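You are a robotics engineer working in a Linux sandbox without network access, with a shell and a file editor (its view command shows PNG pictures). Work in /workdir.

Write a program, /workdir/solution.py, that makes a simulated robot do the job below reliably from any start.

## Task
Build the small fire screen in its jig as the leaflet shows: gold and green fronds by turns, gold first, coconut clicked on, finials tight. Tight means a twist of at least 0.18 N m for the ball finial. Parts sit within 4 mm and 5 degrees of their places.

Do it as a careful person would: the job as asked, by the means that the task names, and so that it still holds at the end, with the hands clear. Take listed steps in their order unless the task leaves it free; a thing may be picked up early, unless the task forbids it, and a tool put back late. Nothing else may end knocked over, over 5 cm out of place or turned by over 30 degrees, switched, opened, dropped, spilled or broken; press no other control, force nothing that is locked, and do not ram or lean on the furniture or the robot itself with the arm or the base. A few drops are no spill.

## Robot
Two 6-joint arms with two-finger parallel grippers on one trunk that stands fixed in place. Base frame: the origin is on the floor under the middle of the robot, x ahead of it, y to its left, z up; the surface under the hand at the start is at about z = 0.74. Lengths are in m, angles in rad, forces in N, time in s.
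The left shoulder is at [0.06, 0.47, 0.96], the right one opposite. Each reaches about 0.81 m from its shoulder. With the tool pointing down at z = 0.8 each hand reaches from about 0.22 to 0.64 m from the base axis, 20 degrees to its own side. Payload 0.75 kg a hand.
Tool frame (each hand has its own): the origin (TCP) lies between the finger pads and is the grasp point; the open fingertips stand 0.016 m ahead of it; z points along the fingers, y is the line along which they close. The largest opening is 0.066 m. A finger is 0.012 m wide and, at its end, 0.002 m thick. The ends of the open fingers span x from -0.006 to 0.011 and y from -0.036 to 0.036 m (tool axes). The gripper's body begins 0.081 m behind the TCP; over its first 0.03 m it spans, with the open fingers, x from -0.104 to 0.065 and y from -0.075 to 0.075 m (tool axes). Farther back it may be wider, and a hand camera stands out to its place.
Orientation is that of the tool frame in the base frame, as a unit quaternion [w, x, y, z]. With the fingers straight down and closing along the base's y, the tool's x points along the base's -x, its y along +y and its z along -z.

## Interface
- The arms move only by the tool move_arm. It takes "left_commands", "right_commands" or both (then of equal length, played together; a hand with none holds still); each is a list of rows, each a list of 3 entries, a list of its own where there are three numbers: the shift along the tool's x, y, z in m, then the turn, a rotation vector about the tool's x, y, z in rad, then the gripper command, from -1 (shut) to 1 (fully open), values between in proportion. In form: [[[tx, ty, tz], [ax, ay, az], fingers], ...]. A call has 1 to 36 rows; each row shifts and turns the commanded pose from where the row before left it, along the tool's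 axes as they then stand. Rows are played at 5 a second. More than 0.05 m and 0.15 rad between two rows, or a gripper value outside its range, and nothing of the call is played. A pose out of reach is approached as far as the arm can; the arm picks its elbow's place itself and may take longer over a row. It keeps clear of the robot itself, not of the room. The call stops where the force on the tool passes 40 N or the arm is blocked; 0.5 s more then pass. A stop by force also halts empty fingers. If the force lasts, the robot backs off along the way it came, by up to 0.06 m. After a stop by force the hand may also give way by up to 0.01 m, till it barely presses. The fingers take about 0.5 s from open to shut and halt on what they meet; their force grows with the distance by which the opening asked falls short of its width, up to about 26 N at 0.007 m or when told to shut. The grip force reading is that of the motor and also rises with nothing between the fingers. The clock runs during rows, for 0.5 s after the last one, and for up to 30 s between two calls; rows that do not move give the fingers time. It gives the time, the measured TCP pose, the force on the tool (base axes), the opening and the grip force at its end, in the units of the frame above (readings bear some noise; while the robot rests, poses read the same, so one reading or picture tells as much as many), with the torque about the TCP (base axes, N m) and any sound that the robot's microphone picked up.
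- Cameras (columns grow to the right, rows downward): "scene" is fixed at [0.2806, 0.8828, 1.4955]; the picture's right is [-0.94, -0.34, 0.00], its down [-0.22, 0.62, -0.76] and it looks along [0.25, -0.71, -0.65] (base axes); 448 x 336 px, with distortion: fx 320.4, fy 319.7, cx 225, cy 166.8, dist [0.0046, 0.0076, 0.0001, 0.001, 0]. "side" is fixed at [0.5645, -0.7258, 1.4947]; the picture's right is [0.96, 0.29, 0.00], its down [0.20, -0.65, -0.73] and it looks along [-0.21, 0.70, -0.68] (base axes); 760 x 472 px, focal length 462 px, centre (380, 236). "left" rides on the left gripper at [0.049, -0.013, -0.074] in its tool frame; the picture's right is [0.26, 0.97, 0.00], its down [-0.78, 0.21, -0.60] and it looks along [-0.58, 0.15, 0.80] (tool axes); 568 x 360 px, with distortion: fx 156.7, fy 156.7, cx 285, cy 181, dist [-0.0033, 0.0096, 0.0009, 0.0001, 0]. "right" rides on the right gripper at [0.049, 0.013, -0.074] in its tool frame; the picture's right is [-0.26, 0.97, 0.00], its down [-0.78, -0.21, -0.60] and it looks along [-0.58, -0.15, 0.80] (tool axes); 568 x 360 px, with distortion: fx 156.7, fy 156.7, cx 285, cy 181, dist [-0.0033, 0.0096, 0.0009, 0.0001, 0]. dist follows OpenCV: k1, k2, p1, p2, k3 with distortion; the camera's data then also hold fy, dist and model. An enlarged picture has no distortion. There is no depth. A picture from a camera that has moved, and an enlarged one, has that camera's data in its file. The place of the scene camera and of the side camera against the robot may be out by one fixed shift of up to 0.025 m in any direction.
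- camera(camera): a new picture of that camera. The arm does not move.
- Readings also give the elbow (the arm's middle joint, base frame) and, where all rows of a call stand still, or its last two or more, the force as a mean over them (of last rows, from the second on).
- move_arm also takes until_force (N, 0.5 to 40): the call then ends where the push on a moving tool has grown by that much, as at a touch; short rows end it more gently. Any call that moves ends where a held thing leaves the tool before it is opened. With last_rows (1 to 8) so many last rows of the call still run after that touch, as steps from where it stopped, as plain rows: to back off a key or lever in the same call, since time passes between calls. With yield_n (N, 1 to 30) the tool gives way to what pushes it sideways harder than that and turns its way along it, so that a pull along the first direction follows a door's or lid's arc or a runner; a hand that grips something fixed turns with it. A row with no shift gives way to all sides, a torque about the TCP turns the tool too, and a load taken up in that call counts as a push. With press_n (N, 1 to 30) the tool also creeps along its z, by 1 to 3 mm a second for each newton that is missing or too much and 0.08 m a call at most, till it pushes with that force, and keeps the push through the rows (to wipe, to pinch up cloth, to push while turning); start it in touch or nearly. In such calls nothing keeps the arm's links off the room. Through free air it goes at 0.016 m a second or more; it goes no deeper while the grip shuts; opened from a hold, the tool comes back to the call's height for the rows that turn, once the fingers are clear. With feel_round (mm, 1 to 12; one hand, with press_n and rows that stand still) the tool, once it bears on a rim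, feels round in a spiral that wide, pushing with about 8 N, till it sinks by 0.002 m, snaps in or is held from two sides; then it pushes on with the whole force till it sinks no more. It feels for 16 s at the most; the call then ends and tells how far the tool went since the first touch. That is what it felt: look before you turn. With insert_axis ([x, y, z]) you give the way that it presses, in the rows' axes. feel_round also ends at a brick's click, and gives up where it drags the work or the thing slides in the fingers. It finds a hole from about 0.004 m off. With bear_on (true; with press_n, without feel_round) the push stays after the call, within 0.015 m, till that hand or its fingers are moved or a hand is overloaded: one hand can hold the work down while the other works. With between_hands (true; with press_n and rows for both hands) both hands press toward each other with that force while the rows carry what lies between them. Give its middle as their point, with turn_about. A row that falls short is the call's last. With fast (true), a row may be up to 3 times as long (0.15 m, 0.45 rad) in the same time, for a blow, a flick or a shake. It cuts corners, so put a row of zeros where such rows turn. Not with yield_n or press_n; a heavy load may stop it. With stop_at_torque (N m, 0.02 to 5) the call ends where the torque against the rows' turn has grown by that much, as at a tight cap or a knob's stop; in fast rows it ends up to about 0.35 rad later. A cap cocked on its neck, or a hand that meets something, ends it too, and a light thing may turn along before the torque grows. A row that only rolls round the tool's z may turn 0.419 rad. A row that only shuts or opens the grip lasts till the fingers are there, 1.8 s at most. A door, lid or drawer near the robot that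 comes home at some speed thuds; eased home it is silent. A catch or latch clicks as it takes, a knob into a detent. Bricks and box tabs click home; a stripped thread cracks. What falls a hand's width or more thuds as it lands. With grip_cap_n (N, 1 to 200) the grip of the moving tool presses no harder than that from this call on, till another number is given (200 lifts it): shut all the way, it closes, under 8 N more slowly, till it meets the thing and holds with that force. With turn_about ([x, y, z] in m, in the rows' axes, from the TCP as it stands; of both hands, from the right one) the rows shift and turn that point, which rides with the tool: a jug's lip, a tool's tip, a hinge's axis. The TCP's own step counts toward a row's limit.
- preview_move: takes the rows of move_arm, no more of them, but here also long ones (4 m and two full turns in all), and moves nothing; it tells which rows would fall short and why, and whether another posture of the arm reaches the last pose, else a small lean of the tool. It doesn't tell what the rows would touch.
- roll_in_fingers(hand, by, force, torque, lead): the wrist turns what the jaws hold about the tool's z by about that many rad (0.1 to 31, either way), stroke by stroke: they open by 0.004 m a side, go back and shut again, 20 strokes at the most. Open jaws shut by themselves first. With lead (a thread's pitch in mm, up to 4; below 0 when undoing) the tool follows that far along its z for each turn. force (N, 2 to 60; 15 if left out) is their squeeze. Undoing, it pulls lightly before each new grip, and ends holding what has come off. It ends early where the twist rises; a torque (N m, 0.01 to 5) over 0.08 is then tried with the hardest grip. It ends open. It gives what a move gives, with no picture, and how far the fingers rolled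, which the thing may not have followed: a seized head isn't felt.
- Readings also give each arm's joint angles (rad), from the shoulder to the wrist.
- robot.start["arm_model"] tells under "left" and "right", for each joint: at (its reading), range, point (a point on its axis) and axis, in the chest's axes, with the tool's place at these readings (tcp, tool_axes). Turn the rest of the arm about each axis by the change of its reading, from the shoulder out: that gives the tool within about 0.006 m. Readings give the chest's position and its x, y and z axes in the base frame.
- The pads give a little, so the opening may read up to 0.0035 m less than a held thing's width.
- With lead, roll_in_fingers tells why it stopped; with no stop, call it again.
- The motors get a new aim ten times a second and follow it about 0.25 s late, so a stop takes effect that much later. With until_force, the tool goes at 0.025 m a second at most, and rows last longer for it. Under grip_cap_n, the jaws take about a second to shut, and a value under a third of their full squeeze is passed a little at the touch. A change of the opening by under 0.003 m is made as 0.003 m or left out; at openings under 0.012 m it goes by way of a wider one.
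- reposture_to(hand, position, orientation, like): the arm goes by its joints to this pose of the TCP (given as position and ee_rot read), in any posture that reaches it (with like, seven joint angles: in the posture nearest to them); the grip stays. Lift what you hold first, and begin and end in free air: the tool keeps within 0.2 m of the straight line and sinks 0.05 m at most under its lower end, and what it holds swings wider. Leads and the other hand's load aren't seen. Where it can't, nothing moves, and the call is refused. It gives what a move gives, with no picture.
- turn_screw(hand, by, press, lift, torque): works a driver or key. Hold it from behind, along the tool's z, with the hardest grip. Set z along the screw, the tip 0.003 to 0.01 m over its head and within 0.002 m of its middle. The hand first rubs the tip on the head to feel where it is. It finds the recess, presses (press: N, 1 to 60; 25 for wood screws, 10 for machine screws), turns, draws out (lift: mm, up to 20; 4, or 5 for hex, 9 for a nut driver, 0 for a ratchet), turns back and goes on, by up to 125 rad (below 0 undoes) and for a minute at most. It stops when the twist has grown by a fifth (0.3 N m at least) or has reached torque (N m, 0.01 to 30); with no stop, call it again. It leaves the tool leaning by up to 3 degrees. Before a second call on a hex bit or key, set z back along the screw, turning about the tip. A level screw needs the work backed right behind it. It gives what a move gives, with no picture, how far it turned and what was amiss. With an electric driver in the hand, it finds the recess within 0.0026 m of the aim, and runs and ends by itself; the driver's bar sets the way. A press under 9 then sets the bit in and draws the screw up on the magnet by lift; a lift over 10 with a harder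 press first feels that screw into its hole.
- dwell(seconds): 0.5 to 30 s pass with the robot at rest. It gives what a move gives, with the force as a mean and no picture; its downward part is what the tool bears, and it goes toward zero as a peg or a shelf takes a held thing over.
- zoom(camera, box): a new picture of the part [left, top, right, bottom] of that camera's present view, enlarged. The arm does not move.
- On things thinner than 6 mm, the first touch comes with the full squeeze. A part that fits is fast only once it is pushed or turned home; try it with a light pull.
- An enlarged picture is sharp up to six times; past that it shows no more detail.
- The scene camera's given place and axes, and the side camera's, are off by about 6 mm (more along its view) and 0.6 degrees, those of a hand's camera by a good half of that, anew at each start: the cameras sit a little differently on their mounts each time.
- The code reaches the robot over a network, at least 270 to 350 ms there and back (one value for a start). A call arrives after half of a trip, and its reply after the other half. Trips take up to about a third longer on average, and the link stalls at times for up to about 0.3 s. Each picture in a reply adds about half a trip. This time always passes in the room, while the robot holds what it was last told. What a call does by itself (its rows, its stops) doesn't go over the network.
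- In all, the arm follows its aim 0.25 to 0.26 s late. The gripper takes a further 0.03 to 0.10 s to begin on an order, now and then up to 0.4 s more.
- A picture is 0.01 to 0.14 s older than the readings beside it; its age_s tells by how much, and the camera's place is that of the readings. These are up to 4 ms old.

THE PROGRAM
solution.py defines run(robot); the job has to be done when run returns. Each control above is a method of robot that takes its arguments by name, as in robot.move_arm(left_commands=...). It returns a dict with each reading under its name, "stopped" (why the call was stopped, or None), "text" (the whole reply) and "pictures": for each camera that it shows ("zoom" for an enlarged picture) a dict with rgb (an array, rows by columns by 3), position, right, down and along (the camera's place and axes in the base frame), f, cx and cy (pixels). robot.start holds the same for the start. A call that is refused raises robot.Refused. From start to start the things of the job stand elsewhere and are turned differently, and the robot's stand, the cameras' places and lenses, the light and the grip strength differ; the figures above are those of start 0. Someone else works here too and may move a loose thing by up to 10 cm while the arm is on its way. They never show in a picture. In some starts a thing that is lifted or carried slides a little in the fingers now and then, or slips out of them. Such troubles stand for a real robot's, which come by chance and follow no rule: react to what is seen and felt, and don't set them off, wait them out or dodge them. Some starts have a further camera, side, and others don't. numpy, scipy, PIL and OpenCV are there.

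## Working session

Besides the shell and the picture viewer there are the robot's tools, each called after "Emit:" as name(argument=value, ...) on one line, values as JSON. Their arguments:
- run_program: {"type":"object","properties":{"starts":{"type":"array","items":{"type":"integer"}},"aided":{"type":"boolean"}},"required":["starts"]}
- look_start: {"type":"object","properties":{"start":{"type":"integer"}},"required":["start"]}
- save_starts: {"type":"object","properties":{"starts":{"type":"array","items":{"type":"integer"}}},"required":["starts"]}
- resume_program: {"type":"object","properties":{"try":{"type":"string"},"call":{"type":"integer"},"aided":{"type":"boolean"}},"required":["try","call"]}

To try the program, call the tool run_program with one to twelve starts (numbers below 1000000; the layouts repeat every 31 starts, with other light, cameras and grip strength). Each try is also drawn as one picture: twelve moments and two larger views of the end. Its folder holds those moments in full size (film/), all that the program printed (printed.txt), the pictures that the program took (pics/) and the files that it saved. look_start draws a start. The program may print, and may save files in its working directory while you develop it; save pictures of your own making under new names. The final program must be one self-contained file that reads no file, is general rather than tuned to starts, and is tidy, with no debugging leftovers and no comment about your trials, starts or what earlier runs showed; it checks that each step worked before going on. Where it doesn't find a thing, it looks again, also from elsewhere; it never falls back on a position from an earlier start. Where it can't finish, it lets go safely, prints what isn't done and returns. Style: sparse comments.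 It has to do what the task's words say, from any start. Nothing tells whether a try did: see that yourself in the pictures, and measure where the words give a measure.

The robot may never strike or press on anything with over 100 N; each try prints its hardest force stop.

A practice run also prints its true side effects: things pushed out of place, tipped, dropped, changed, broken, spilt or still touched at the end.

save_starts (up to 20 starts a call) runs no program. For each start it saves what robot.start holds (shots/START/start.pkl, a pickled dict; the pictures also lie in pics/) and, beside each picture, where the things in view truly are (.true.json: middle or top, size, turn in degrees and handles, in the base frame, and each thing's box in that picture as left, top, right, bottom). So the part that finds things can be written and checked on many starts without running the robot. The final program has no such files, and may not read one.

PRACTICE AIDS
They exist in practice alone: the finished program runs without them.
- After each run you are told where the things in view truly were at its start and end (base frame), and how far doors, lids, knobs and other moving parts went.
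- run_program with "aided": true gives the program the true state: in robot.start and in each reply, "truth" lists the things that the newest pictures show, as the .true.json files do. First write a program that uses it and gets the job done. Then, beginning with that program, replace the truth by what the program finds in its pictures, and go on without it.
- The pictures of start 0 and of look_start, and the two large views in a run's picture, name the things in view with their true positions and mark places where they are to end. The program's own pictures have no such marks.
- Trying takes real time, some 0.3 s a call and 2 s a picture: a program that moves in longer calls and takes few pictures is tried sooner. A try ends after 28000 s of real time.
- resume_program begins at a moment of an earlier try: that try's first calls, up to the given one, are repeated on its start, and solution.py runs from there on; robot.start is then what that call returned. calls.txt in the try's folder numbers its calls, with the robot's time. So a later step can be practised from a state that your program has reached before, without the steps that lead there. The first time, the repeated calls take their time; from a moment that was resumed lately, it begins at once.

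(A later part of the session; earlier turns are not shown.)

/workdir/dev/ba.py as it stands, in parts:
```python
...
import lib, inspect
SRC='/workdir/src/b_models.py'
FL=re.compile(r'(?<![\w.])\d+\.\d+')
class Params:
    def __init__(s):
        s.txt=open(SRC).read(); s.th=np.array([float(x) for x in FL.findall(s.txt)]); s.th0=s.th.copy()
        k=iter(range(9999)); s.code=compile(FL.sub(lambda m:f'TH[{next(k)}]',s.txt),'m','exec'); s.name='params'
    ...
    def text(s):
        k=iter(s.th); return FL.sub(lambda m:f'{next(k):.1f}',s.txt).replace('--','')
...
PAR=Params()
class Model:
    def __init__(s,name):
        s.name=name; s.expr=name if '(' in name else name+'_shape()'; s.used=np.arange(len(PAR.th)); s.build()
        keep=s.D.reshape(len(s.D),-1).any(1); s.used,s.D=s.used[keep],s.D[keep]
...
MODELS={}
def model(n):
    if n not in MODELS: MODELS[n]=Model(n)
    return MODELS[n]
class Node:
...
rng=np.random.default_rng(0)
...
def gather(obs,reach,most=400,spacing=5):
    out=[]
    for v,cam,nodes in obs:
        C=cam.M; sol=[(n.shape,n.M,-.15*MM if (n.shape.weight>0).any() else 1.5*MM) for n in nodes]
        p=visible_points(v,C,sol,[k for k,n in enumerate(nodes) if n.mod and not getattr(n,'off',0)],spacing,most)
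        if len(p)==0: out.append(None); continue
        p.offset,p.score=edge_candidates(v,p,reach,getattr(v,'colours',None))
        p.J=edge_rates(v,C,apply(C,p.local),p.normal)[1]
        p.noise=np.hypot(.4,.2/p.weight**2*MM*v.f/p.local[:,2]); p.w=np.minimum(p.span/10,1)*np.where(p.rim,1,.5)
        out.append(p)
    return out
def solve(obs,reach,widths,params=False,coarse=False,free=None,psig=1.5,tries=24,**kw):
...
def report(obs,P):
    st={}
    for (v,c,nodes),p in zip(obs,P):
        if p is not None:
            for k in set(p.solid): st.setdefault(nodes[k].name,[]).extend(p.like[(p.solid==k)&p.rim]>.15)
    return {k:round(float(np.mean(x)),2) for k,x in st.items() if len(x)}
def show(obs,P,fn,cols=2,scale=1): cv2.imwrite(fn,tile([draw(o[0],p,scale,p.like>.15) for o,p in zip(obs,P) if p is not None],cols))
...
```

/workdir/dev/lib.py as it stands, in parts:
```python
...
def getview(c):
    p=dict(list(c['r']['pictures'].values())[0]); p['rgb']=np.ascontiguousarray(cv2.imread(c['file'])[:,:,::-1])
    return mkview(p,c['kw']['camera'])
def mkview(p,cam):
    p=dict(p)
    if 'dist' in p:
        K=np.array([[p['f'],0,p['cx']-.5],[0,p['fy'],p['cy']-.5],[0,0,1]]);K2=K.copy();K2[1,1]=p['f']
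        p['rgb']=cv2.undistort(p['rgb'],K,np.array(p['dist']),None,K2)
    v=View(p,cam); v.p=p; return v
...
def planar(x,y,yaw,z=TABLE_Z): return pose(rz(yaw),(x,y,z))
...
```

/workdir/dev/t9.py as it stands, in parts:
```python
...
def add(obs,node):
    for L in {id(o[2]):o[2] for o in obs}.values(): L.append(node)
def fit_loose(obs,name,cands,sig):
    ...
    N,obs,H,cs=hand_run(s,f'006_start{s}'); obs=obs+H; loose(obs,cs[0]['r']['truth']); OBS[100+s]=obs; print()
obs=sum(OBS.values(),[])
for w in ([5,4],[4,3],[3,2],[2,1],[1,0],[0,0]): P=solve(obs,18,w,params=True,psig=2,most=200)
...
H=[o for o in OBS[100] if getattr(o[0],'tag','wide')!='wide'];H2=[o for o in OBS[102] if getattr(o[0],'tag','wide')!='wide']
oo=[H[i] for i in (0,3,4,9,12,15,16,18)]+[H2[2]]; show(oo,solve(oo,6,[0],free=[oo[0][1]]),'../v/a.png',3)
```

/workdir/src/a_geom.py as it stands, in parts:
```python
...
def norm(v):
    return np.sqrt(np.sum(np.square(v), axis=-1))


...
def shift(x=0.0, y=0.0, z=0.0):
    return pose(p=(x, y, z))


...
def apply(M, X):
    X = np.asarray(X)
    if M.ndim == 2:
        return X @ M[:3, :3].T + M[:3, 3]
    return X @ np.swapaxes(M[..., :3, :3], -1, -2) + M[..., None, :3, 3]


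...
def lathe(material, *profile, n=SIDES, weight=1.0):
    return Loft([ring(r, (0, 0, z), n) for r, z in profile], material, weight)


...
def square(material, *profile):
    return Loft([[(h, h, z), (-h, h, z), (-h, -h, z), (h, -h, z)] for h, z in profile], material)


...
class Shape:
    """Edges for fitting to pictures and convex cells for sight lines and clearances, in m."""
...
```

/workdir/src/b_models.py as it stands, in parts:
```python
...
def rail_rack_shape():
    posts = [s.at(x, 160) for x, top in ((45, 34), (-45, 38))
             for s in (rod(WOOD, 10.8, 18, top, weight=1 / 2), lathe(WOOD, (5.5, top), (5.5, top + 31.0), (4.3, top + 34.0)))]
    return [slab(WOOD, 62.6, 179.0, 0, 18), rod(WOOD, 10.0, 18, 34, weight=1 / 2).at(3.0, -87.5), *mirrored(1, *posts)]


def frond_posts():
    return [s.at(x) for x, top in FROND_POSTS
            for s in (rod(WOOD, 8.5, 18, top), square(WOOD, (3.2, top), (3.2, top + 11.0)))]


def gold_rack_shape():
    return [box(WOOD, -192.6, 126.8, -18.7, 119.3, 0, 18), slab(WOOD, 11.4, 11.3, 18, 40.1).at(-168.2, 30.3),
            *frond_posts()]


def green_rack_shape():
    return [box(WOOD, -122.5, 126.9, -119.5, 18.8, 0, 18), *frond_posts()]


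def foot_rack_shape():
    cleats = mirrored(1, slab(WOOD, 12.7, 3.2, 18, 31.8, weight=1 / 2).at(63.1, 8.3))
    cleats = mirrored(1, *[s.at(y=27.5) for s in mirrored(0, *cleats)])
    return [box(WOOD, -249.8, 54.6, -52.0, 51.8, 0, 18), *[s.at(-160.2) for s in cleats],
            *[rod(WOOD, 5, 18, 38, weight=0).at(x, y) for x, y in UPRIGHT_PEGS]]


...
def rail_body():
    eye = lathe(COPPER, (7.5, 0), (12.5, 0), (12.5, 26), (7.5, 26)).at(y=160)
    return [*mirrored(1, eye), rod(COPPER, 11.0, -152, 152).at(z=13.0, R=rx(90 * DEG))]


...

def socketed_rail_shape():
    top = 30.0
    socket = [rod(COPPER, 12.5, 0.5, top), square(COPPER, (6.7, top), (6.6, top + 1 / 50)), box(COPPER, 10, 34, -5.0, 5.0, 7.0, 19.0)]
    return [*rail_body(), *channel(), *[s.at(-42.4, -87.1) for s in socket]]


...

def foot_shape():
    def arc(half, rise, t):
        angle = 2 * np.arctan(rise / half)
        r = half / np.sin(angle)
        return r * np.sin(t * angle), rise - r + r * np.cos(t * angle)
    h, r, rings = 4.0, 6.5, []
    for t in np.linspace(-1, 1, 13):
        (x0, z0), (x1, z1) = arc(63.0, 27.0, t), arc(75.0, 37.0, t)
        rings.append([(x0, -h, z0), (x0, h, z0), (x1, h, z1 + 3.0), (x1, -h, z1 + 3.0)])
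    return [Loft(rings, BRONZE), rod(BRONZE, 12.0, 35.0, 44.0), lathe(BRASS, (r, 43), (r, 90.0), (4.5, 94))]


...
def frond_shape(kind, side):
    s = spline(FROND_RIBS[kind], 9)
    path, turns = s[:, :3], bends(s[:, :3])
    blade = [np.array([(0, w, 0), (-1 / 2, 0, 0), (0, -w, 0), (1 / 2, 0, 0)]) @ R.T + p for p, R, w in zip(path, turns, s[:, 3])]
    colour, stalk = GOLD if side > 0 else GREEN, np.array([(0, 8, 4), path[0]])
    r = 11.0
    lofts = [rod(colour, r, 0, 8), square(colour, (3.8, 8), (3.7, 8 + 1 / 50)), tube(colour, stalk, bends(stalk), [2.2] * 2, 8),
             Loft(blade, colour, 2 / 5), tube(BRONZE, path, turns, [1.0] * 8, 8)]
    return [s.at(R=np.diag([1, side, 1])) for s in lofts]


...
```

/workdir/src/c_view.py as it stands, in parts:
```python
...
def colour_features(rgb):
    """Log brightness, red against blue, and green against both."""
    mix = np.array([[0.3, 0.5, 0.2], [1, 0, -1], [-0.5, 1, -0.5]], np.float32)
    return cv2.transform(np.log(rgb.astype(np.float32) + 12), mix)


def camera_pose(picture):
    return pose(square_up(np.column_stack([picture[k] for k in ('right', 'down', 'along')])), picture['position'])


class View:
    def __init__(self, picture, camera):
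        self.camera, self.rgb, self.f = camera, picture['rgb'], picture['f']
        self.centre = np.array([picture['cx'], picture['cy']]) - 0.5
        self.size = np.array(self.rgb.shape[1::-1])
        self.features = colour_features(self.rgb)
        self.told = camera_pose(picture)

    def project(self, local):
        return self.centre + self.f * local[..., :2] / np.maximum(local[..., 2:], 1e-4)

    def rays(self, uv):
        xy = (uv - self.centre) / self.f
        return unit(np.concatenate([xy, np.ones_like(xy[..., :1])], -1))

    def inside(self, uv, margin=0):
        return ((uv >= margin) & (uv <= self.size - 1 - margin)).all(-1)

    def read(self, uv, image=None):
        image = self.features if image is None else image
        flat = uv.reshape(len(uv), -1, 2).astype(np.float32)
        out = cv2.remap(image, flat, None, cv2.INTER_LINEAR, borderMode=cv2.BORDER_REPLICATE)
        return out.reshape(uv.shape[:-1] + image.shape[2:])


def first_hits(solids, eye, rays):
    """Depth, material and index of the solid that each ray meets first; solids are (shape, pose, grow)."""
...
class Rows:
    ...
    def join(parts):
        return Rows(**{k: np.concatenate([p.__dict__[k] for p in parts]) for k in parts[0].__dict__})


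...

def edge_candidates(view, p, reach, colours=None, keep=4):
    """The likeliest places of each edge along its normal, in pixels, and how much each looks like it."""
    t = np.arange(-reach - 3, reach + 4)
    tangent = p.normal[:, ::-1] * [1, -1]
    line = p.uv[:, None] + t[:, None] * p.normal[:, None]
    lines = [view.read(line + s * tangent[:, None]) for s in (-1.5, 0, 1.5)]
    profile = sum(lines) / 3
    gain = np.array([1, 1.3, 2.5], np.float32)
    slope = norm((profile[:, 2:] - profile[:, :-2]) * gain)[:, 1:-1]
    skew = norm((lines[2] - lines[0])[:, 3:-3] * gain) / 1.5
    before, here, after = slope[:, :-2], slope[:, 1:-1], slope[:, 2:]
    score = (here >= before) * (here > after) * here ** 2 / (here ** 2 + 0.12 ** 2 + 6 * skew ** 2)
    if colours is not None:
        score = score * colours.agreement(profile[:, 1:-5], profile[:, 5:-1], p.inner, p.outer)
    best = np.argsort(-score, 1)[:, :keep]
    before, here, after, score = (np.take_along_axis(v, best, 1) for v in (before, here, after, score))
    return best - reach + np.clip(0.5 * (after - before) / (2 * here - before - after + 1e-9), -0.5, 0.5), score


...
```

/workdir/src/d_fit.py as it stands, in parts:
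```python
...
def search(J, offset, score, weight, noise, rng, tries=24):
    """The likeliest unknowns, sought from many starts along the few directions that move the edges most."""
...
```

View /workdir/v/a.png

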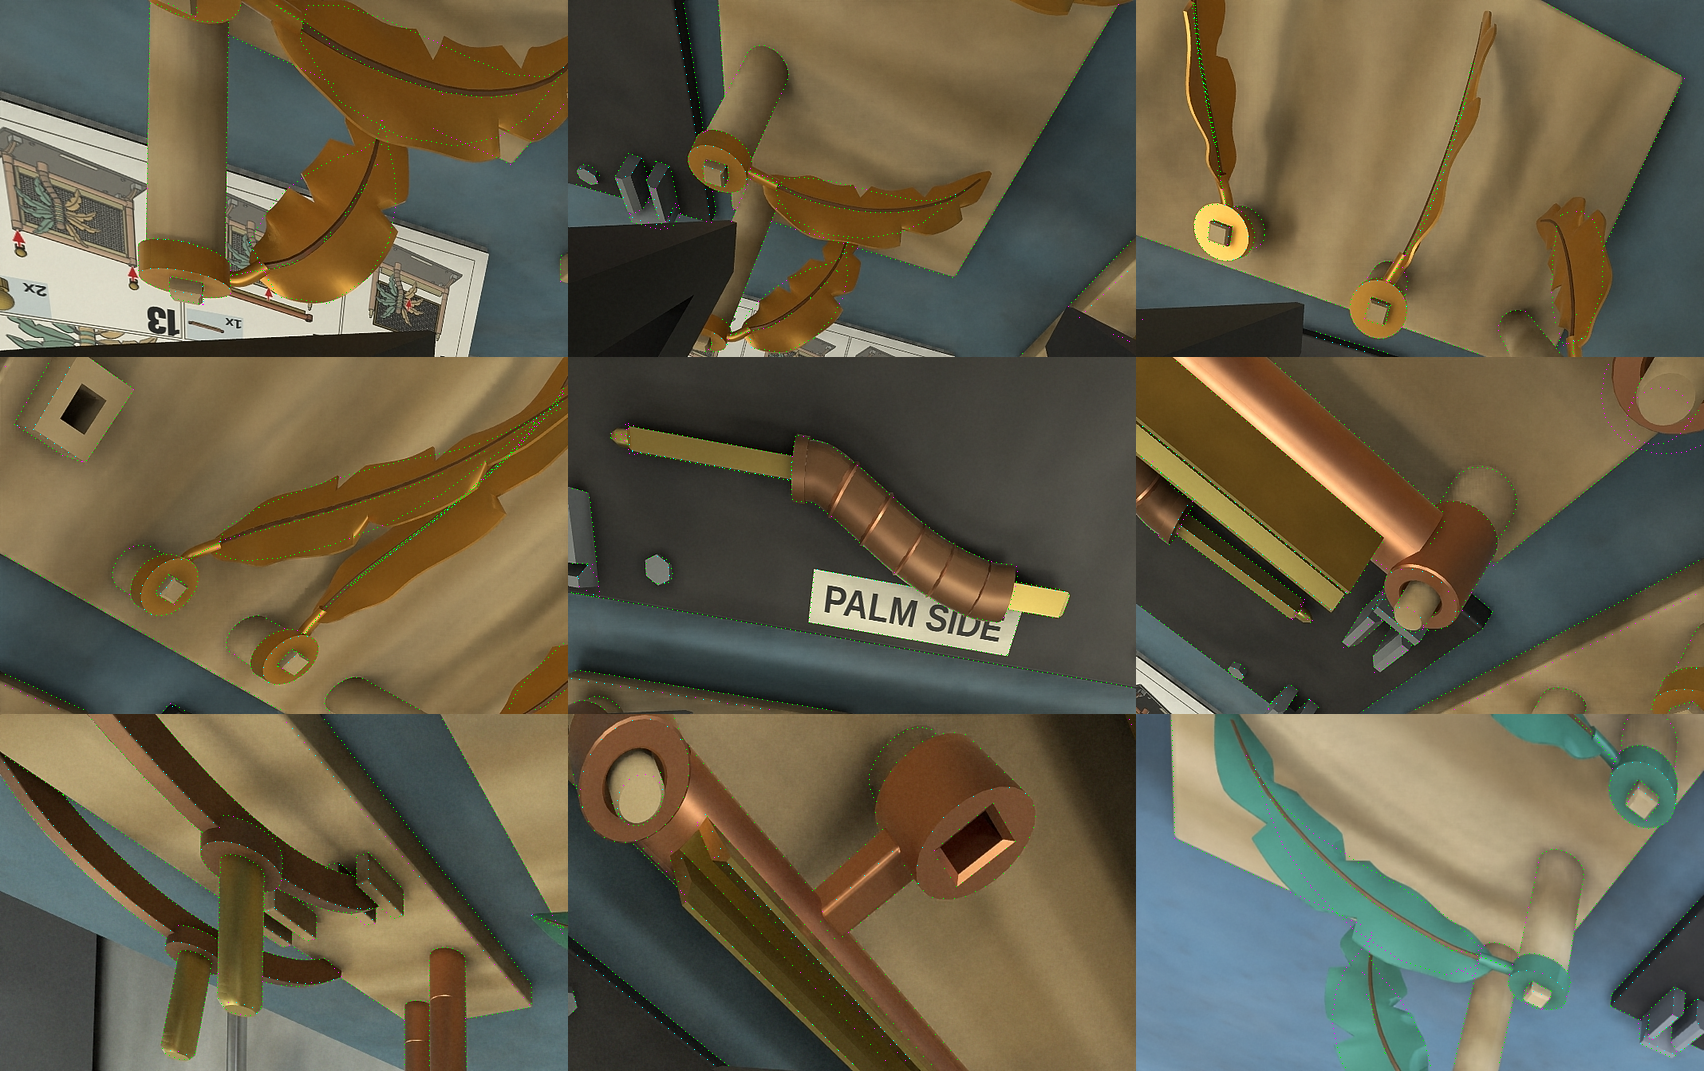

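```bash
cd /workdir/dev && python - <<'EOF'
s=open('t9.py').read()
a=s.index("obs=sum(OBS.values(),[])")
open('t9.py','w').write(s[:a]+"import dill" [:0]+"for o in sum(OBS.values(),[]): o[0].features=None\npickle.dump((OBS,MODELS),open('obs.pkl','wb'))\n")
EOF
python t9.py >/dev/null; cat > t10.py <<'EOF'
from ba import *
np.set_printoptions(suppress=True,linewidth=250,precision=2)
OBS,_=pickle.load(open('obs.pkl','rb'))
table=Shape([box(TABLE,330,800,-560,640,-30,0,0)])
S={}
for s,obs in OBS.items():
    for v,cam,nodes in obs:
        if v.f<400: continue
        v.features=colour_features(v.rgb); C=cam.M; sol=[(n.shape,n.M,0 if n.mod else .008) for n in nodes]+[(table,shift(z=.74),0)]
        uv=rng.uniform(4,v.size-5,(5000,2)); m=[first_hits(sol,C[:3,3],v.rays(uv+d)@C[:3,:3].T)[1] for d in ((3,0),(-3,0),(0,3),(0,-3))]
        ok=(np.array(m)==m[0]).all(0); S.setdefault((s,v.camera),[]).append(np.column_stack([m[0],v.read(uv)])[ok]); v.features=None
S={k:np.concatenate(v) for k,v in S.items()}; pickle.dump(S,open('col.pkl','wb'))
nm='OTHER, TABLE, WOOD, DARK, STEEL, WHITE, COPPER, BRASS, BRONZE, GOLD, GREEN, ROBOT, MESH'.split(', ')
for k,a in S.items():
    print(k,' '.join(f'{nm[m][:3]}{np.median(a[a[:,0]==m,1:],0)}' for m in (1,2,3,6,7,9,10) if (a[:,0]==m).sum()>5))
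EOF
python t10.py
```

```text
(0, 'side') TAB[ 4.73 -0.15  0.06] WOO[5.   0.51 0.09] DAR[4.25 0.16 0.02] COP[4.46 0.8  0.  ] BRA[4.58 0.83 0.22] GOL[4.61 1.2  0.22] GRE[ 4.69 -0.14  0.32]
(0, 'scene') TAB[ 4.77 -0.22  0.07] WOO[4.89 0.44 0.1 ] DAR[4.3  0.08 0.03] COP[4.42 0.71 0.02] BRA[4.6  0.68 0.23] GOL[4.54 1.18 0.23] GRE[ 4.62 -0.2   0.3 ]
(6, 'side') TAB[ 4.75 -0.21  0.06] WOO[4.88 0.45 0.08] DAR[4.26 0.1  0.01] COP[ 4.37  0.68 -0.  ] BRA[4.55 0.76 0.22] GOL[4.55 1.21 0.23] GRE[ 4.62 -0.27  0.31]
(6, 'scene') TAB[ 4.84 -0.24  0.05] WOO[4.97 0.4  0.07] DAR[4.3  0.06 0.01] COP[ 4.44  0.71 -0.01] BRA[4.11 0.78 0.2 ] GOL[4.4  1.1  0.21] GRE[ 4.35 -0.18  0.28]
(12, 'side') TAB[ 4.65 -0.15  0.04] WOO[4.91 0.48 0.06] DAR[4.22 0.1  0.  ] COP[ 4.39  0.75 -0.02] BRA[4.29 0.81 0.2 ] GOL[4.49 1.14 0.19] GRE[ 4.69 -0.18  0.27]
(12, 'scene') TAB[ 4.66 -0.15  0.05] WOO[4.89 0.52 0.07] DAR[4.2  0.13 0.01] COP[ 4.72  0.73 -0.01] BRA[4.48 0.97 0.24] GOL[4.91 1.1  0.21] GRE[ 4.93 -0.24  0.29]
(13, 'side') TAB[ 4.84 -0.18  0.08] WOO[5.05 0.47 0.1 ] DAR[4.33 0.13 0.04] COP[4.46 0.78 0.02] BRA[4.41 0.8  0.23] GOL[4.56 1.14 0.23] GRE[ 4.42 -0.1   0.32]
(13, 'scene') TAB[ 4.81 -0.18  0.05] WOO[4.99 0.48 0.08] DAR[4.31 0.13 0.01] COP[ 4.53  0.77 -0.  ] BRA[4.6  0.86 0.21] GOL[4.58 1.26 0.21] GRE[ 4.59 -0.17  0.29]
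(100, 'side') TAB[ 4.64 -0.15  0.06] WOO[4.82 0.52 0.08] DAR[4.11 0.16 0.02] COP[4.31 0.81 0.  ] BRA[4.44 0.86 0.22] GOL[4.41 1.27 0.26] GRE[ 4.41 -0.1   0.31]
(100, 'scene') TAB[ 4.58 -0.22  0.07] WOO[4.7  0.45 0.09] DAR[4.12 0.08 0.03] COP[4.33 0.72 0.02] BRA[4.31 0.67 0.23] GOL[4.34 1.23 0.23] GRE[4.34 0.24 0.25]
(100, 'left') TAB[ 4.51 -0.18  0.07] WOO[4.82 0.49 0.09] DAR[4.22 0.12 0.04] COP[4.42 0.7  0.03] BRA[4.35 1.05 0.25] GOL[4.42 1.22 0.25]
(100, 'right') TAB[ 4.47 -0.18  0.08] WOO[4.79 0.47 0.1 ] DAR[3.97 0.11 0.04] COP[4.4  0.82 0.01] BRA[4.32 0.86 0.25] GRE[ 4.46 -0.2   0.33]
(102, 'side') TAB[ 4.8  -0.35  0.04] WOO[4.95 0.33 0.06] DAR[ 4.22 -0.03 -0.  ] COP[ 4.53  0.64 -0.03] BRA[4.3  0.68 0.21] GOL[4.58 0.92 0.15] GRE[ 4.7  -0.39  0.29]
(102, 'scene') TAB[ 4.61 -0.2   0.03] WOO[4.77 0.48 0.05] DAR[ 4.09  0.11 -0.01] COP[ 4.4   0.72 -0.03] BRA[3.95 1.2  0.3 ] GOL[4.47 1.12 0.19] GRE[ 4.51 -0.17  0.24]
(102, 'right') TAB[ 4.74 -0.34  0.03] WOO[5.06 0.31 0.06] DAR[ 4.53 -0.04 -0.01] COP[ 4.63  0.63 -0.02] BRA[4.72 0.55 0.19] GOL[4.78 1.1  0.22] GRE[ 4.83 -0.41  0.3 ]
```

```bash
cd /workdir/dev && cat > t11.py <<'EOF'
from lib import *
np.set_printoptions(suppress=True,linewidth=250,precision=2)
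S=pickle.load(open('col.pkl','rb')); A=[]; rng=np.random.default_rng(0)
nm='OTHER, TABLE, WOOD, DARK, STEEL, WHITE, COPPER, BRASS, BRONZE, GOLD, GREEN, ROBOT, MESH'.split(', ')
for k,a in S.items():
    a=a.copy(); a[:,1:]-=np.median(a[a[:,0]==1,1:],0)-[4.7,-.2,.05]
    for m in range(1,13):
        b=a[a[:,0]==m]; A.append(b[rng.permutation(len(b))[:250]])
A=np.concatenate(A); im=np.full((600,1600,3),255,np.uint8)
cols={1:(255,128,0),2:(140,180,210),3:(0,0,0),4:(128,128,128),5:(255,0,255),6:(0,0,255),7:(0,200,200),8:(0,0,110),9:(0,140,255),10:(0,180,0),11:(255,255,0),12:(200,255,200)}
for m,y,r,g in A[rng.permutation(len(A))]:
    if m in(12,11): continue
    cv2.circle(im,(int((r+.7)*330),int(500-g*1100)),1,cols[int(m)],-1); cv2.circle(im,(800+int((r+.7)*330),int((5.7-y)*200)),1,cols[int(m)],-1)
for r in np.arange(-.5,1.6,.25):
    for o in (0,800): cv2.putText(im,f'{r:.2f}',(o+int((r+.7)*330),595),0,.35,(0,0,0))
for g in np.arange(-.05,.45,.05): cv2.putText(im,f'{g:.2f}',(0,int(500-g*1100)),0,.35,(0,0,0))
for y in np.arange(3,5.7,.5): cv2.putText(im,f'{y:.1f}',(800,int((5.7-y)*200)),0,.35,(0,0,0))
cv2.imwrite('../v/a.png',im)
for m in range(1,13):
    b=A[A[:,0]==m,1:]; q=np.percentile(b,[16,50,84],axis=0); print(nm[m],len(b),q[1],((q[2]-q[0])/2*[1,1,10]))
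T=[]
for s in range(40):
    st=pickle.load(open(f'../shots/{s}/start.pkl','rb'))
    for c,p in st['pictures'].items():
        v=mkview(p,c); X=np.column_stack([rng.uniform(.35,.8,3000),rng.uniform(-.55,.6,3000),np.full(3000,.74)]); L=apply(inv(v.told),X); uv=v.project(L); uv=uv[v.inside(uv,25)&(L[:,2]>0)]
        f=v.read(uv); f=f[(f[:,0]>4)&(f[:,1]<np.percentile(f[:,1],25))]; T.append(np.median(f,0))
print(np.percentile(T,[0,5,50,95,100],axis=0))
EOF
rm -f ../v/*; python t11.py
```

```text
TABLE 3750 [ 4.7  -0.2   0.05] [0.17 0.05 0.13]
WOOD 3750 [4.9  0.46 0.07] [0.25 0.05 0.12]
DARK 3750 [4.21 0.1  0.01] [0.11 0.02 0.12]
STEEL 2222 [4.38 0.01 0.02] [0.51 0.03 0.11]
WHITE 1584 [5.22 0.17 0.04] [0.49 0.03 0.11]
COPPER 3402 [ 4.45  0.74 -0.01] [0.28 0.16 0.22]
BRASS 2686 [4.49 0.76 0.21] [0.35 0.22 0.51]
BRONZE 1803 [4.35 0.62 0.01] [0.34 0.13 0.22]
GOLD 1579 [4.54 1.15 0.21] [0.2  0.24 0.63]
GREEN 1620 [ 4.63 -0.21  0.29] [0.29 0.11 0.45]
ROBOT 750 [4.67 0.11 0.05] [0.51 0.34 0.32]
MESH 2635 [4.58 0.45 0.12] [0.31 0.29 0.77]
[[ 4.32 -0.43  0.02]
 [ 4.5  -0.32  0.03]
 [ 4.7  -0.23  0.06]
 [ 4.94 -0.13  0.08]
 [ 5.14 -0.06  0.09]]
```

View /workdir/v/a.png

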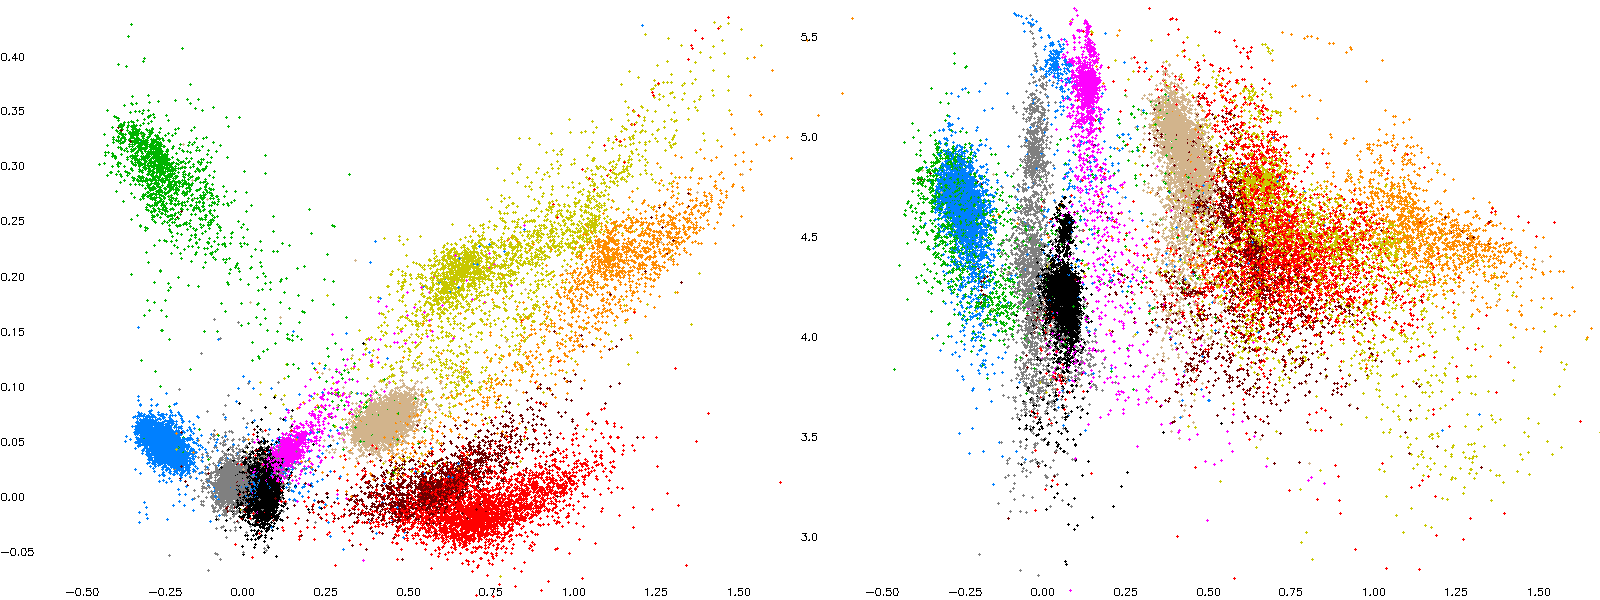

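```bash
cd /workdir && python - <<'EOF'
s=open('src/c_view.py').read()
s=s.replace('''def camera_pose(''','''# Per material: mean of the three features, their spreads, and how the third follows the second.
PALETTE = np.array([
    (4.70, 0.10, 0.030, 9.00, 9.00, 9.000, 0.00),
    (4.70, -0.20, 0.050, 0.35, 0.07, 0.016, -0.10),
    (4.90, 0.46, 0.070, 0.35, 0.07, 0.016, 0.05),
    (4.21, 0.10, 0.008, 0.25, 0.04, 0.016, 0.00),
    (4.55, 0.01, 0.015, 0.55, 0.04, 0.016, 0.00),
    (5.25, 0.16, 0.040, 0.30, 0.06, 0.016, 0.00),
    (4.50, 0.74, -0.008, 0.42, 0.18, 0.019, 0.06),
    (4.55, 0.80, 0.215, 0.50, 0.26, 0.040, 0.15),
    (4.35, 0.62, 0.012, 0.42, 0.15, 0.018, 0.12),
    (4.58, 1.15, 0.215, 0.40, 0.19, 0.026, 0.20),
    (4.63, -0.21, 0.290, 0.40, 0.13, 0.038, -0.30),
    (3.85, 0.04, 0.010, 0.40, 0.07, 0.018, 0.00),
    (4.58, 0.45, 0.120, 0.40, 0.30, 0.060, 0.15)], np.float32)


def unlikeness(features, material):
    """How many spreads a colour lies from that of a material."""
    m = PALETTE[material]
    d = features - m[..., :3]
    d[..., 2] -= m[..., 6] * d[..., 1]
    return norm(d / m[..., 3:6])


def colour_cast(pictures):
    """The shift of the features that best makes the table and the racks look their colours."""
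    f = np.concatenate([colour_features(p['rgb'])[::7, ::7].reshape(-1, 3) for p in pictures])
    best = (0, np.zeros(3, np.float32))
    for red in (-0.15, 0, 0.15):
        cast = np.array([0, red, 0], np.float32)
        for _ in range(12):
            w = [np.exp(-0.25 * unlikeness(f - cast, m) ** 2) for m in (TABLE, WOOD)]
            cast = sum(k @ (f - PALETTE[m, :3]) for k, m in zip(w, (TABLE, WOOD))) / (np.sum(w) + 1)
        best = max(best, (w[0].sum() * np.sqrt(w[1].sum()), cast), key=lambda b: b[0])
    return best[1].astype(np.float32)


def camera_pose(''')
s=s.replace("def __init__(self, picture, camera):","def __init__(self, picture, camera, cast=0):").replace("colour_features(self.rgb)\n","colour_features(self.rgb) - cast\n")
s=s.replace("reach, colours=None, keep=4","reach, keep=4")
s=s.replace('''    if colours is not None:
        score = score * colours.agreement(profile[:, 1:-5], profile[:, 5:-1], p.inner, p.outer)
''','''    odd = unlikeness(profile, p.inner[:, None])
    inner, outer = np.minimum(odd[:, 1:-5], odd[:, :-6] + 0.5), np.maximum(odd[:, 5:-1], odd[:, 6:] - 0.5)
    contrast = p.rim & ((unlikeness(PALETTE[p.outer, :3], p.inner) > 3) | (p.outer == OTHER))
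    score *= np.where(contrast[:, None], np.clip(0.35 * (outer - np.maximum(inner, 1.5)), 0.03, 1), 1)
    score *= 0.04 + 0.96 / (1 + (inner / 4.5) ** 6)
''')
open('src/c_view.py','w').write(s)
s=open('dev/ba.py').read().replace(",getattr(v,'colours',None))",")"); open('dev/ba.py','w').write(s)
import re
f=open('dev/fit.txt').read(); s=open('src/b_models.py').read()
for name in ('foot_shape','gold_rack_shape','green_rack_shape','foot_rack_shape','socketed_rail_shape'):
    pat=r'def '+name+r'\(.*\):\n(?:(?:    .*)?\n)+'; s=s.replace(re.search(pat,s).group(0),re.search(pat,f).group(0))
s=s.replace("(6.7, top), (6.5, top + 1 / 50)","(27 / 4, top), (27 / 4, top + 1 / 50)").replace("(3.8, 8), (3.7, 8 + 1 / 50)","(15 / 4, 8), (15 / 4, 8 + 1 / 50)")
s=s.replace("square(WOOD, (3.2, top), (3.2, top + 11.0))","square(WOOD, (7 / 2, top), (7 / 2, top + 12.0))")
s=s.replace("((45, 34), (-45, 38))","((45, 34), (-45, 38))").replace("lathe(WOOD, (5.5, top), (5.5, top + 31.0), (4.3, top + 34.0))","rod(WOOD, 5.4, top, top + 33.0, weight=1 / 2)")
s=s.replace("(7.5, 0), (12.5, 0), (12.5, 26), (7.5, 26)","(7.5, 0), (12.4, 0), (12.4, 26.0), (7.5, 26.0)")
open('src/b_models.py','w').write(s)
EOF
cd dev && cat > t12.py <<'EOF'
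from ba import *
exec(open('t9.py').read().split('OBS={}')[0])
OBS,_=pickle.load(open('obs.pkl','rb'))
tb=Shape([box(TABLE,330,800,-560,640,-30,0,0)])
for s,obs in OBS.items():
    cast={c:colour_cast([o[0].p for o in obs if o[0].camera==c and o[0].f<1700]) for c in {o[0].camera for o in obs}}
    for v,cam,nodes in obs:
        v.features=colour_features(v.rgb)-cast[v.camera]
        nodes[:]=[n for n in nodes if n.name not in('coconut','finial')]
        for n in nodes:
            if n.mod: n.mod=model(n.mod.name)
            if n.name=='pr': n.sig[:]=[0,2*DEG,.2*DEG,.001,.001,.001]
            if n.name=='sr': n.sig[:]=[0,.3*DEG,.2*DEG,.001,.001,.0003]
    add(obs,Node('table',shift(z=.738),[0]*6,shape=tb))
    found=[]
    for v,cam,_ in obs:
        if v.f<300: continue
        C=cam.M;f=cv2.GaussianBlur(v.features,(0,0),1.5)
        for name,m,z in (('finial',BRASS,.764),('coconut',BRONZE,.754)):
            n,lab,st,cen=cv2.connectedComponentsWithStats((unlikeness(f,m)<3.3).astype(np.uint8))
            for i in range(1,n):
                d=C[:3,:3]@v.rays(cen[i]); t=(z-C[2,3])/d[2]; p=C[:3,3]+d*t; ar=st[i,4]*(t/v.f/MM)**2
                if v.f/t>1500 and 300<ar<1400 and p[0]<.42 and -.33<p[1]<-.08 and all(norm(p-q)>.02 for q in found):
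                    if fit_loose(obs,name,[planar(p[0],p[1],0)],[0,0,0,3,3,0]): found.append(p)
print()
obs=sum(OBS.values(),[])
for w in ([3,2],[2,1],[1,1],[1,0],[1,0],[0,0]): P=solve(obs,14,w,params=True,psig=2,most=200)
print(report(obs,P)); open('fit.txt','w').write(PAR.text())
for s,o in OBS.items(): print([(n.name,(n.x/([DEG]*3+[MM]*3)).round(1).tolist()) for n in o[0][2] if n.name in('pr','sr','panel')])
H=[o for o in OBS[100] if getattr(o[0],'tag','wide')!='wide'];H2=[o for o in OBS[102] if getattr(o[0],'tag','wide')!='wide']
oo=[H[i] for i in (0,3,9)]+[H2[i] for i in (2,5,15)]; show(oo,solve(oo,6,[0],free=[oo[0][1]]),'../v/a.png',3)
EOF
rm -f ../v/*; time python t12.py | cut -c1-450; diff ../src/b_models.py fit.txt | grep '^>' 
```

```text
finial 0.94; finial 0.9; coconut 1.0; finial 0.28; finial 0.28; finial 0.27; finial 0.99; finial 0.94; finial 0.94; finial 0.13; coconut 0.99; finial 0.97; finial 0.93; coconut 0.99; finial 0.97; finial 0.07; coconut 1.0; finial 0.1; finial 0.07; finial 0.94; coconut 0.12; finial 0.94; 
{'rail_rack': 0.89, 'jig': 0.88, 'sr': 0.84, 'pr': 0.83, 'trunk': 0.88, 'finial': 0.93, 'gold_rack': 0.88, 'panel_rack': 0.93, 'gold1': 0.71, 'gold2': 0.69, 'gold3': 0.68, 'green_rack': 0.89, 'green0': 0.68, 'green1': 0.64, 'green2': 0.7, 'green3': 0.73, 'gold0': 0.74, 'foot': 0.9, 'coconut': 0.94, 'foot_rack': 0.91, 'u': 0.92, 'panel': 0.93}
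[('sr', [0.0, 0.2, -0.0, -0.1, -0.0, 0.7]), ('pr', [0.0, 0.5, -0.0, -0.2, 0.0, -3.5]), ('panel', [-1.5, 0.0, 0.0, 0.2, -0.6, 0.0])]
[('sr', [0.0, 0.4, -0.0, 0.1, 0.2, 1.1]), ('pr', [0.0, 0.7, 0.0, -0.1, -0.2, -3.4]), ('panel', [-1.9, 0.0, -0.2, 1.0, -1.4, 0.0])]
[('sr', [0.0, 0.8, 0.0, -0.3, -0.1, 0.6]), ('pr', [0.0, 0.8, 0.0, -0.0, 0.0, -3.5]), ('panel', [-1.5, 0.0, 0.0, -0.1, -0.4, 0.0])]
[('sr', [0.0, -0.1, -0.0, 0.3, -0.2, 0.9]), ('pr', [0.0, -0.2, -0.0, 0.1, 0.4, -3.9]), ('panel', [-1.5, 0.0, -0.0, -0.1, -0.4, 0.0])]
[('sr', [0.0, 0.6, -0.0, 0.0, -0.2, 0.7]), ('pr', [0.0, -0.6, 0.1, 0.2, -0.2, -3.2]), ('panel', [-1.6, 0.0, -0.0, 0.3, 0.1, 0.0])]
[('sr', [0.0, 0.5, 0.1, -0.0, 0.4, 0.2]), ('pr', [0.0, -1.1, 0.0, 0.2, 0.4, -3.4]), ('panel', [-1.5, 0.0, 0.0, 0.4, 0.1, 0.0])]
>     side = prism(STEEL, 0, (50.0, 76.1), [(4.0, 10), (11.4, 10), (10.8, 28.8), (9.1, 30.6), (4.5, 24.7)])
>     end = prism(STEEL, 1, np.array([-1, 1]) * 11.1, [(78.7, 10), (85.1, 10), (85.1, 28.7), (81.0, 28.7), (76.3, 18.1)])
>     bolt = rod(STEEL, 5.4, 10, 13.8, weight=1 / 2).at(74.1, 120.0)
>     return [slab(DARK, 89.8, 189.8, 0, 9.1), slab(WHITE, 10.9, 49.8, 9, 10.2).at(-74.0),
>              for s in (rod(WOOD, 10.9, 18, top, weight=1 / 2), rod(WOOD, 5.3, top, top + 31.6, weight=1 / 2))]
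>     return [slab(WOOD, 62.7, 179.2, 0, 18), rod(WOOD, 9.1, 18, 34, weight=1 / 2).at(3.4, -88.2), *mirrored(1, *posts)]
>             for s in (rod(WOOD, 9.0, 18, top), square(WOOD, (7 / 2, top), (7 / 2, top + 12.7)))]
>     return [box(WOOD, -192.5, 126.7, -19.3, 119.2, 0, 18), slab(WOOD, 11.4, 11.4, 18, 39.9).at(-168.1, 30.1),
>     return [box(WOOD, -122.5, 126.6, -119.2, 19.3, 0, 18), *frond_posts()]
>     cleats = mirrored(1, slab(WOOD, 12.6, 3.3, 18, 31.7, weight=1 / 2).at(63.0, 8.2))
>     return [box(WOOD, -249.6, 54.6, -51.9, 51.8, 0, 18), *[s.at(-160.0) for s in cleats],
>     cheeks = mirrored(1, box(WOOD, 70.5, 109.7, 3.3, 15.4, 18, 54.5, weight=1 / 2))
>     return [slab(WOOD, 154.7, 44.4, 0, 18), *mirrored(0, *cheeks)]
>     eye = lathe(COPPER, (7.5, 0), (12.5, 0), (12.4, 24.9), (7.5, 26.0)).at(y=160)
>     return [*mirrored(1, eye), rod(COPPER, 10.9, -152, 152).at(z=12.0, R=rx(90 * DEG))]
>     top, side = 43.2, 5.9
>     return mirrored(0, prism(BRASS, 1, np.array([-1, 1]) * 140.1, [(3, 22), (side, 22), (side, top), (5.6, top), (3, 37.8)]))
>     top = 29.0
>     socket = [rod(COPPER, 12.4, -1.4, top), square(COPPER, (27 / 4, top), (27 / 4, top + 1 / 50)), box(COPPER, 10, 34, -5.9, 5.6, 7.1, 17.1)]
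>     return [*rail_body(), *channel(), *[s.at(-42.2, -88.0) for s in socket]]
>         (x0, z0), (x1, z1) = arc(63.9, 24.3, t), arc(75.4, 33.5, t)
>         rings.append([(x0, -h, z0), (x0, h, z0), (x1, h, z1 + 5.1), (x1, -h, z1 + 5.2)])
>     return [Loft(rings, BRONZE), rod(BRONZE, 11.9, 33.7, 42.7), lathe(BRASS, (r, 43), (r, 91.0), (4.9, 94))]
>     lean, top, tenon, spindle = 29.8, 98.0, 5.1, 3.6
>     s = spline([(0, 0, 0, 11.2), (0, 1.2, 20, 11.1), (0, 7.5, 40, 10.6), (0, 16.5, 60, 10.2), (0, 27.1, 80, 9.7), (0, lean, top, 10.4)], 9)
>     head = [square(BRASS, (spindle, 99), (spindle, 160.6), (3.5, 162.6)), lathe(BRASS, (3.0, 164), (2.5, 168.5), (0.8, 170.6))]
>     return [tube(COPPER, s[:, :3], turns, s[:, 3]), square(BRASS, (4.0, -26.4), (tenon, -24.4), (tenon, 1)), *[p.at(y=lean) for p in head]]
>     r = 10.4
>     lofts = [rod(colour, r, 0, 8), square(colour, (15 / 4, 8), (15 / 4, 8 + 1 / 50)), tube(colour, stalk, bends(stalk), [2.4] * 2, 8),
>              Loft(blade, colour, 2 / 5), tube(BRONZE, path, turns, [-1.3] * 8, 8)]
>     r, thread = 6.6, 4.0
>     return [rod(COPPER, 10.8, 0, 202.3), lathe(BRASS, (r, 203), (r, 221.2), (4.0, 228.3)),
>             lathe(BRASS, (thread, 224), (thread, 235.9), (3.8, 235))]
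>     r, z = 13.3, 27.6
>     return [rod(BRASS, 10.1, 0, 13.0), lathe(BRASS, (9.0, 10), (7.0, 17), weight=0), lathe(BRASS, *ball)]
>     return [rod(BRONZE, 9.3, 0, 7.0),
>             lathe(BRONZE, (9.1, 7), (10.7, 11), (11.0, 15), (10.4, 19), (7.5, 23), (5.1, 25.9))]
>     w, h, t, bar = 146, 202, 2.4, 7.2
> FROND_POSTS = [(102.0, 107.7), (34.0, 72.6), (-34.1, 37.5), (-102.1, 37.5)]
>     [(-3.7, 19.0, 1.1, 7.9), (-5.4, 34.7, -10.8, 15.9), (-9.9, 46.3, -30.2, 13.9), (-11.0, 52.5, -51.4, 9.3), (-12.9, 51.8, -75.8, 2.3)],
>     [(4.0, 21.1, 3.6, 7.5), (8.1, 37.6, 3.1, 15.0), (10.4, 64.9, -3.9, 14.7), (9.0, 90.1, -19.3, 9.3), (7.4, 107.2, -42.6, 1.9)],
>     [(-3.7, 20.2, 5.5, 7.8), (-6.1, 42.3, 14.6, 15.2), (-9.0, 63.2, 23.8, 13.5), (-10.9, 88.0, 25.2, 9.3), (-13.0, 112.4, 14.9, 1.7)],
>     [(3.9, 20.0, 9.5, 6.7), (9.9, 34.3, 30.2, 13.8), (10.8, 44.7, 49.8, 11.6), (10.1, 56.1, 65.2, 7.7), (7.9, 74.5, 77.0, 1.7)]]
real	1m8.595s
user	1m4.559s
sys	0m2.330s
```

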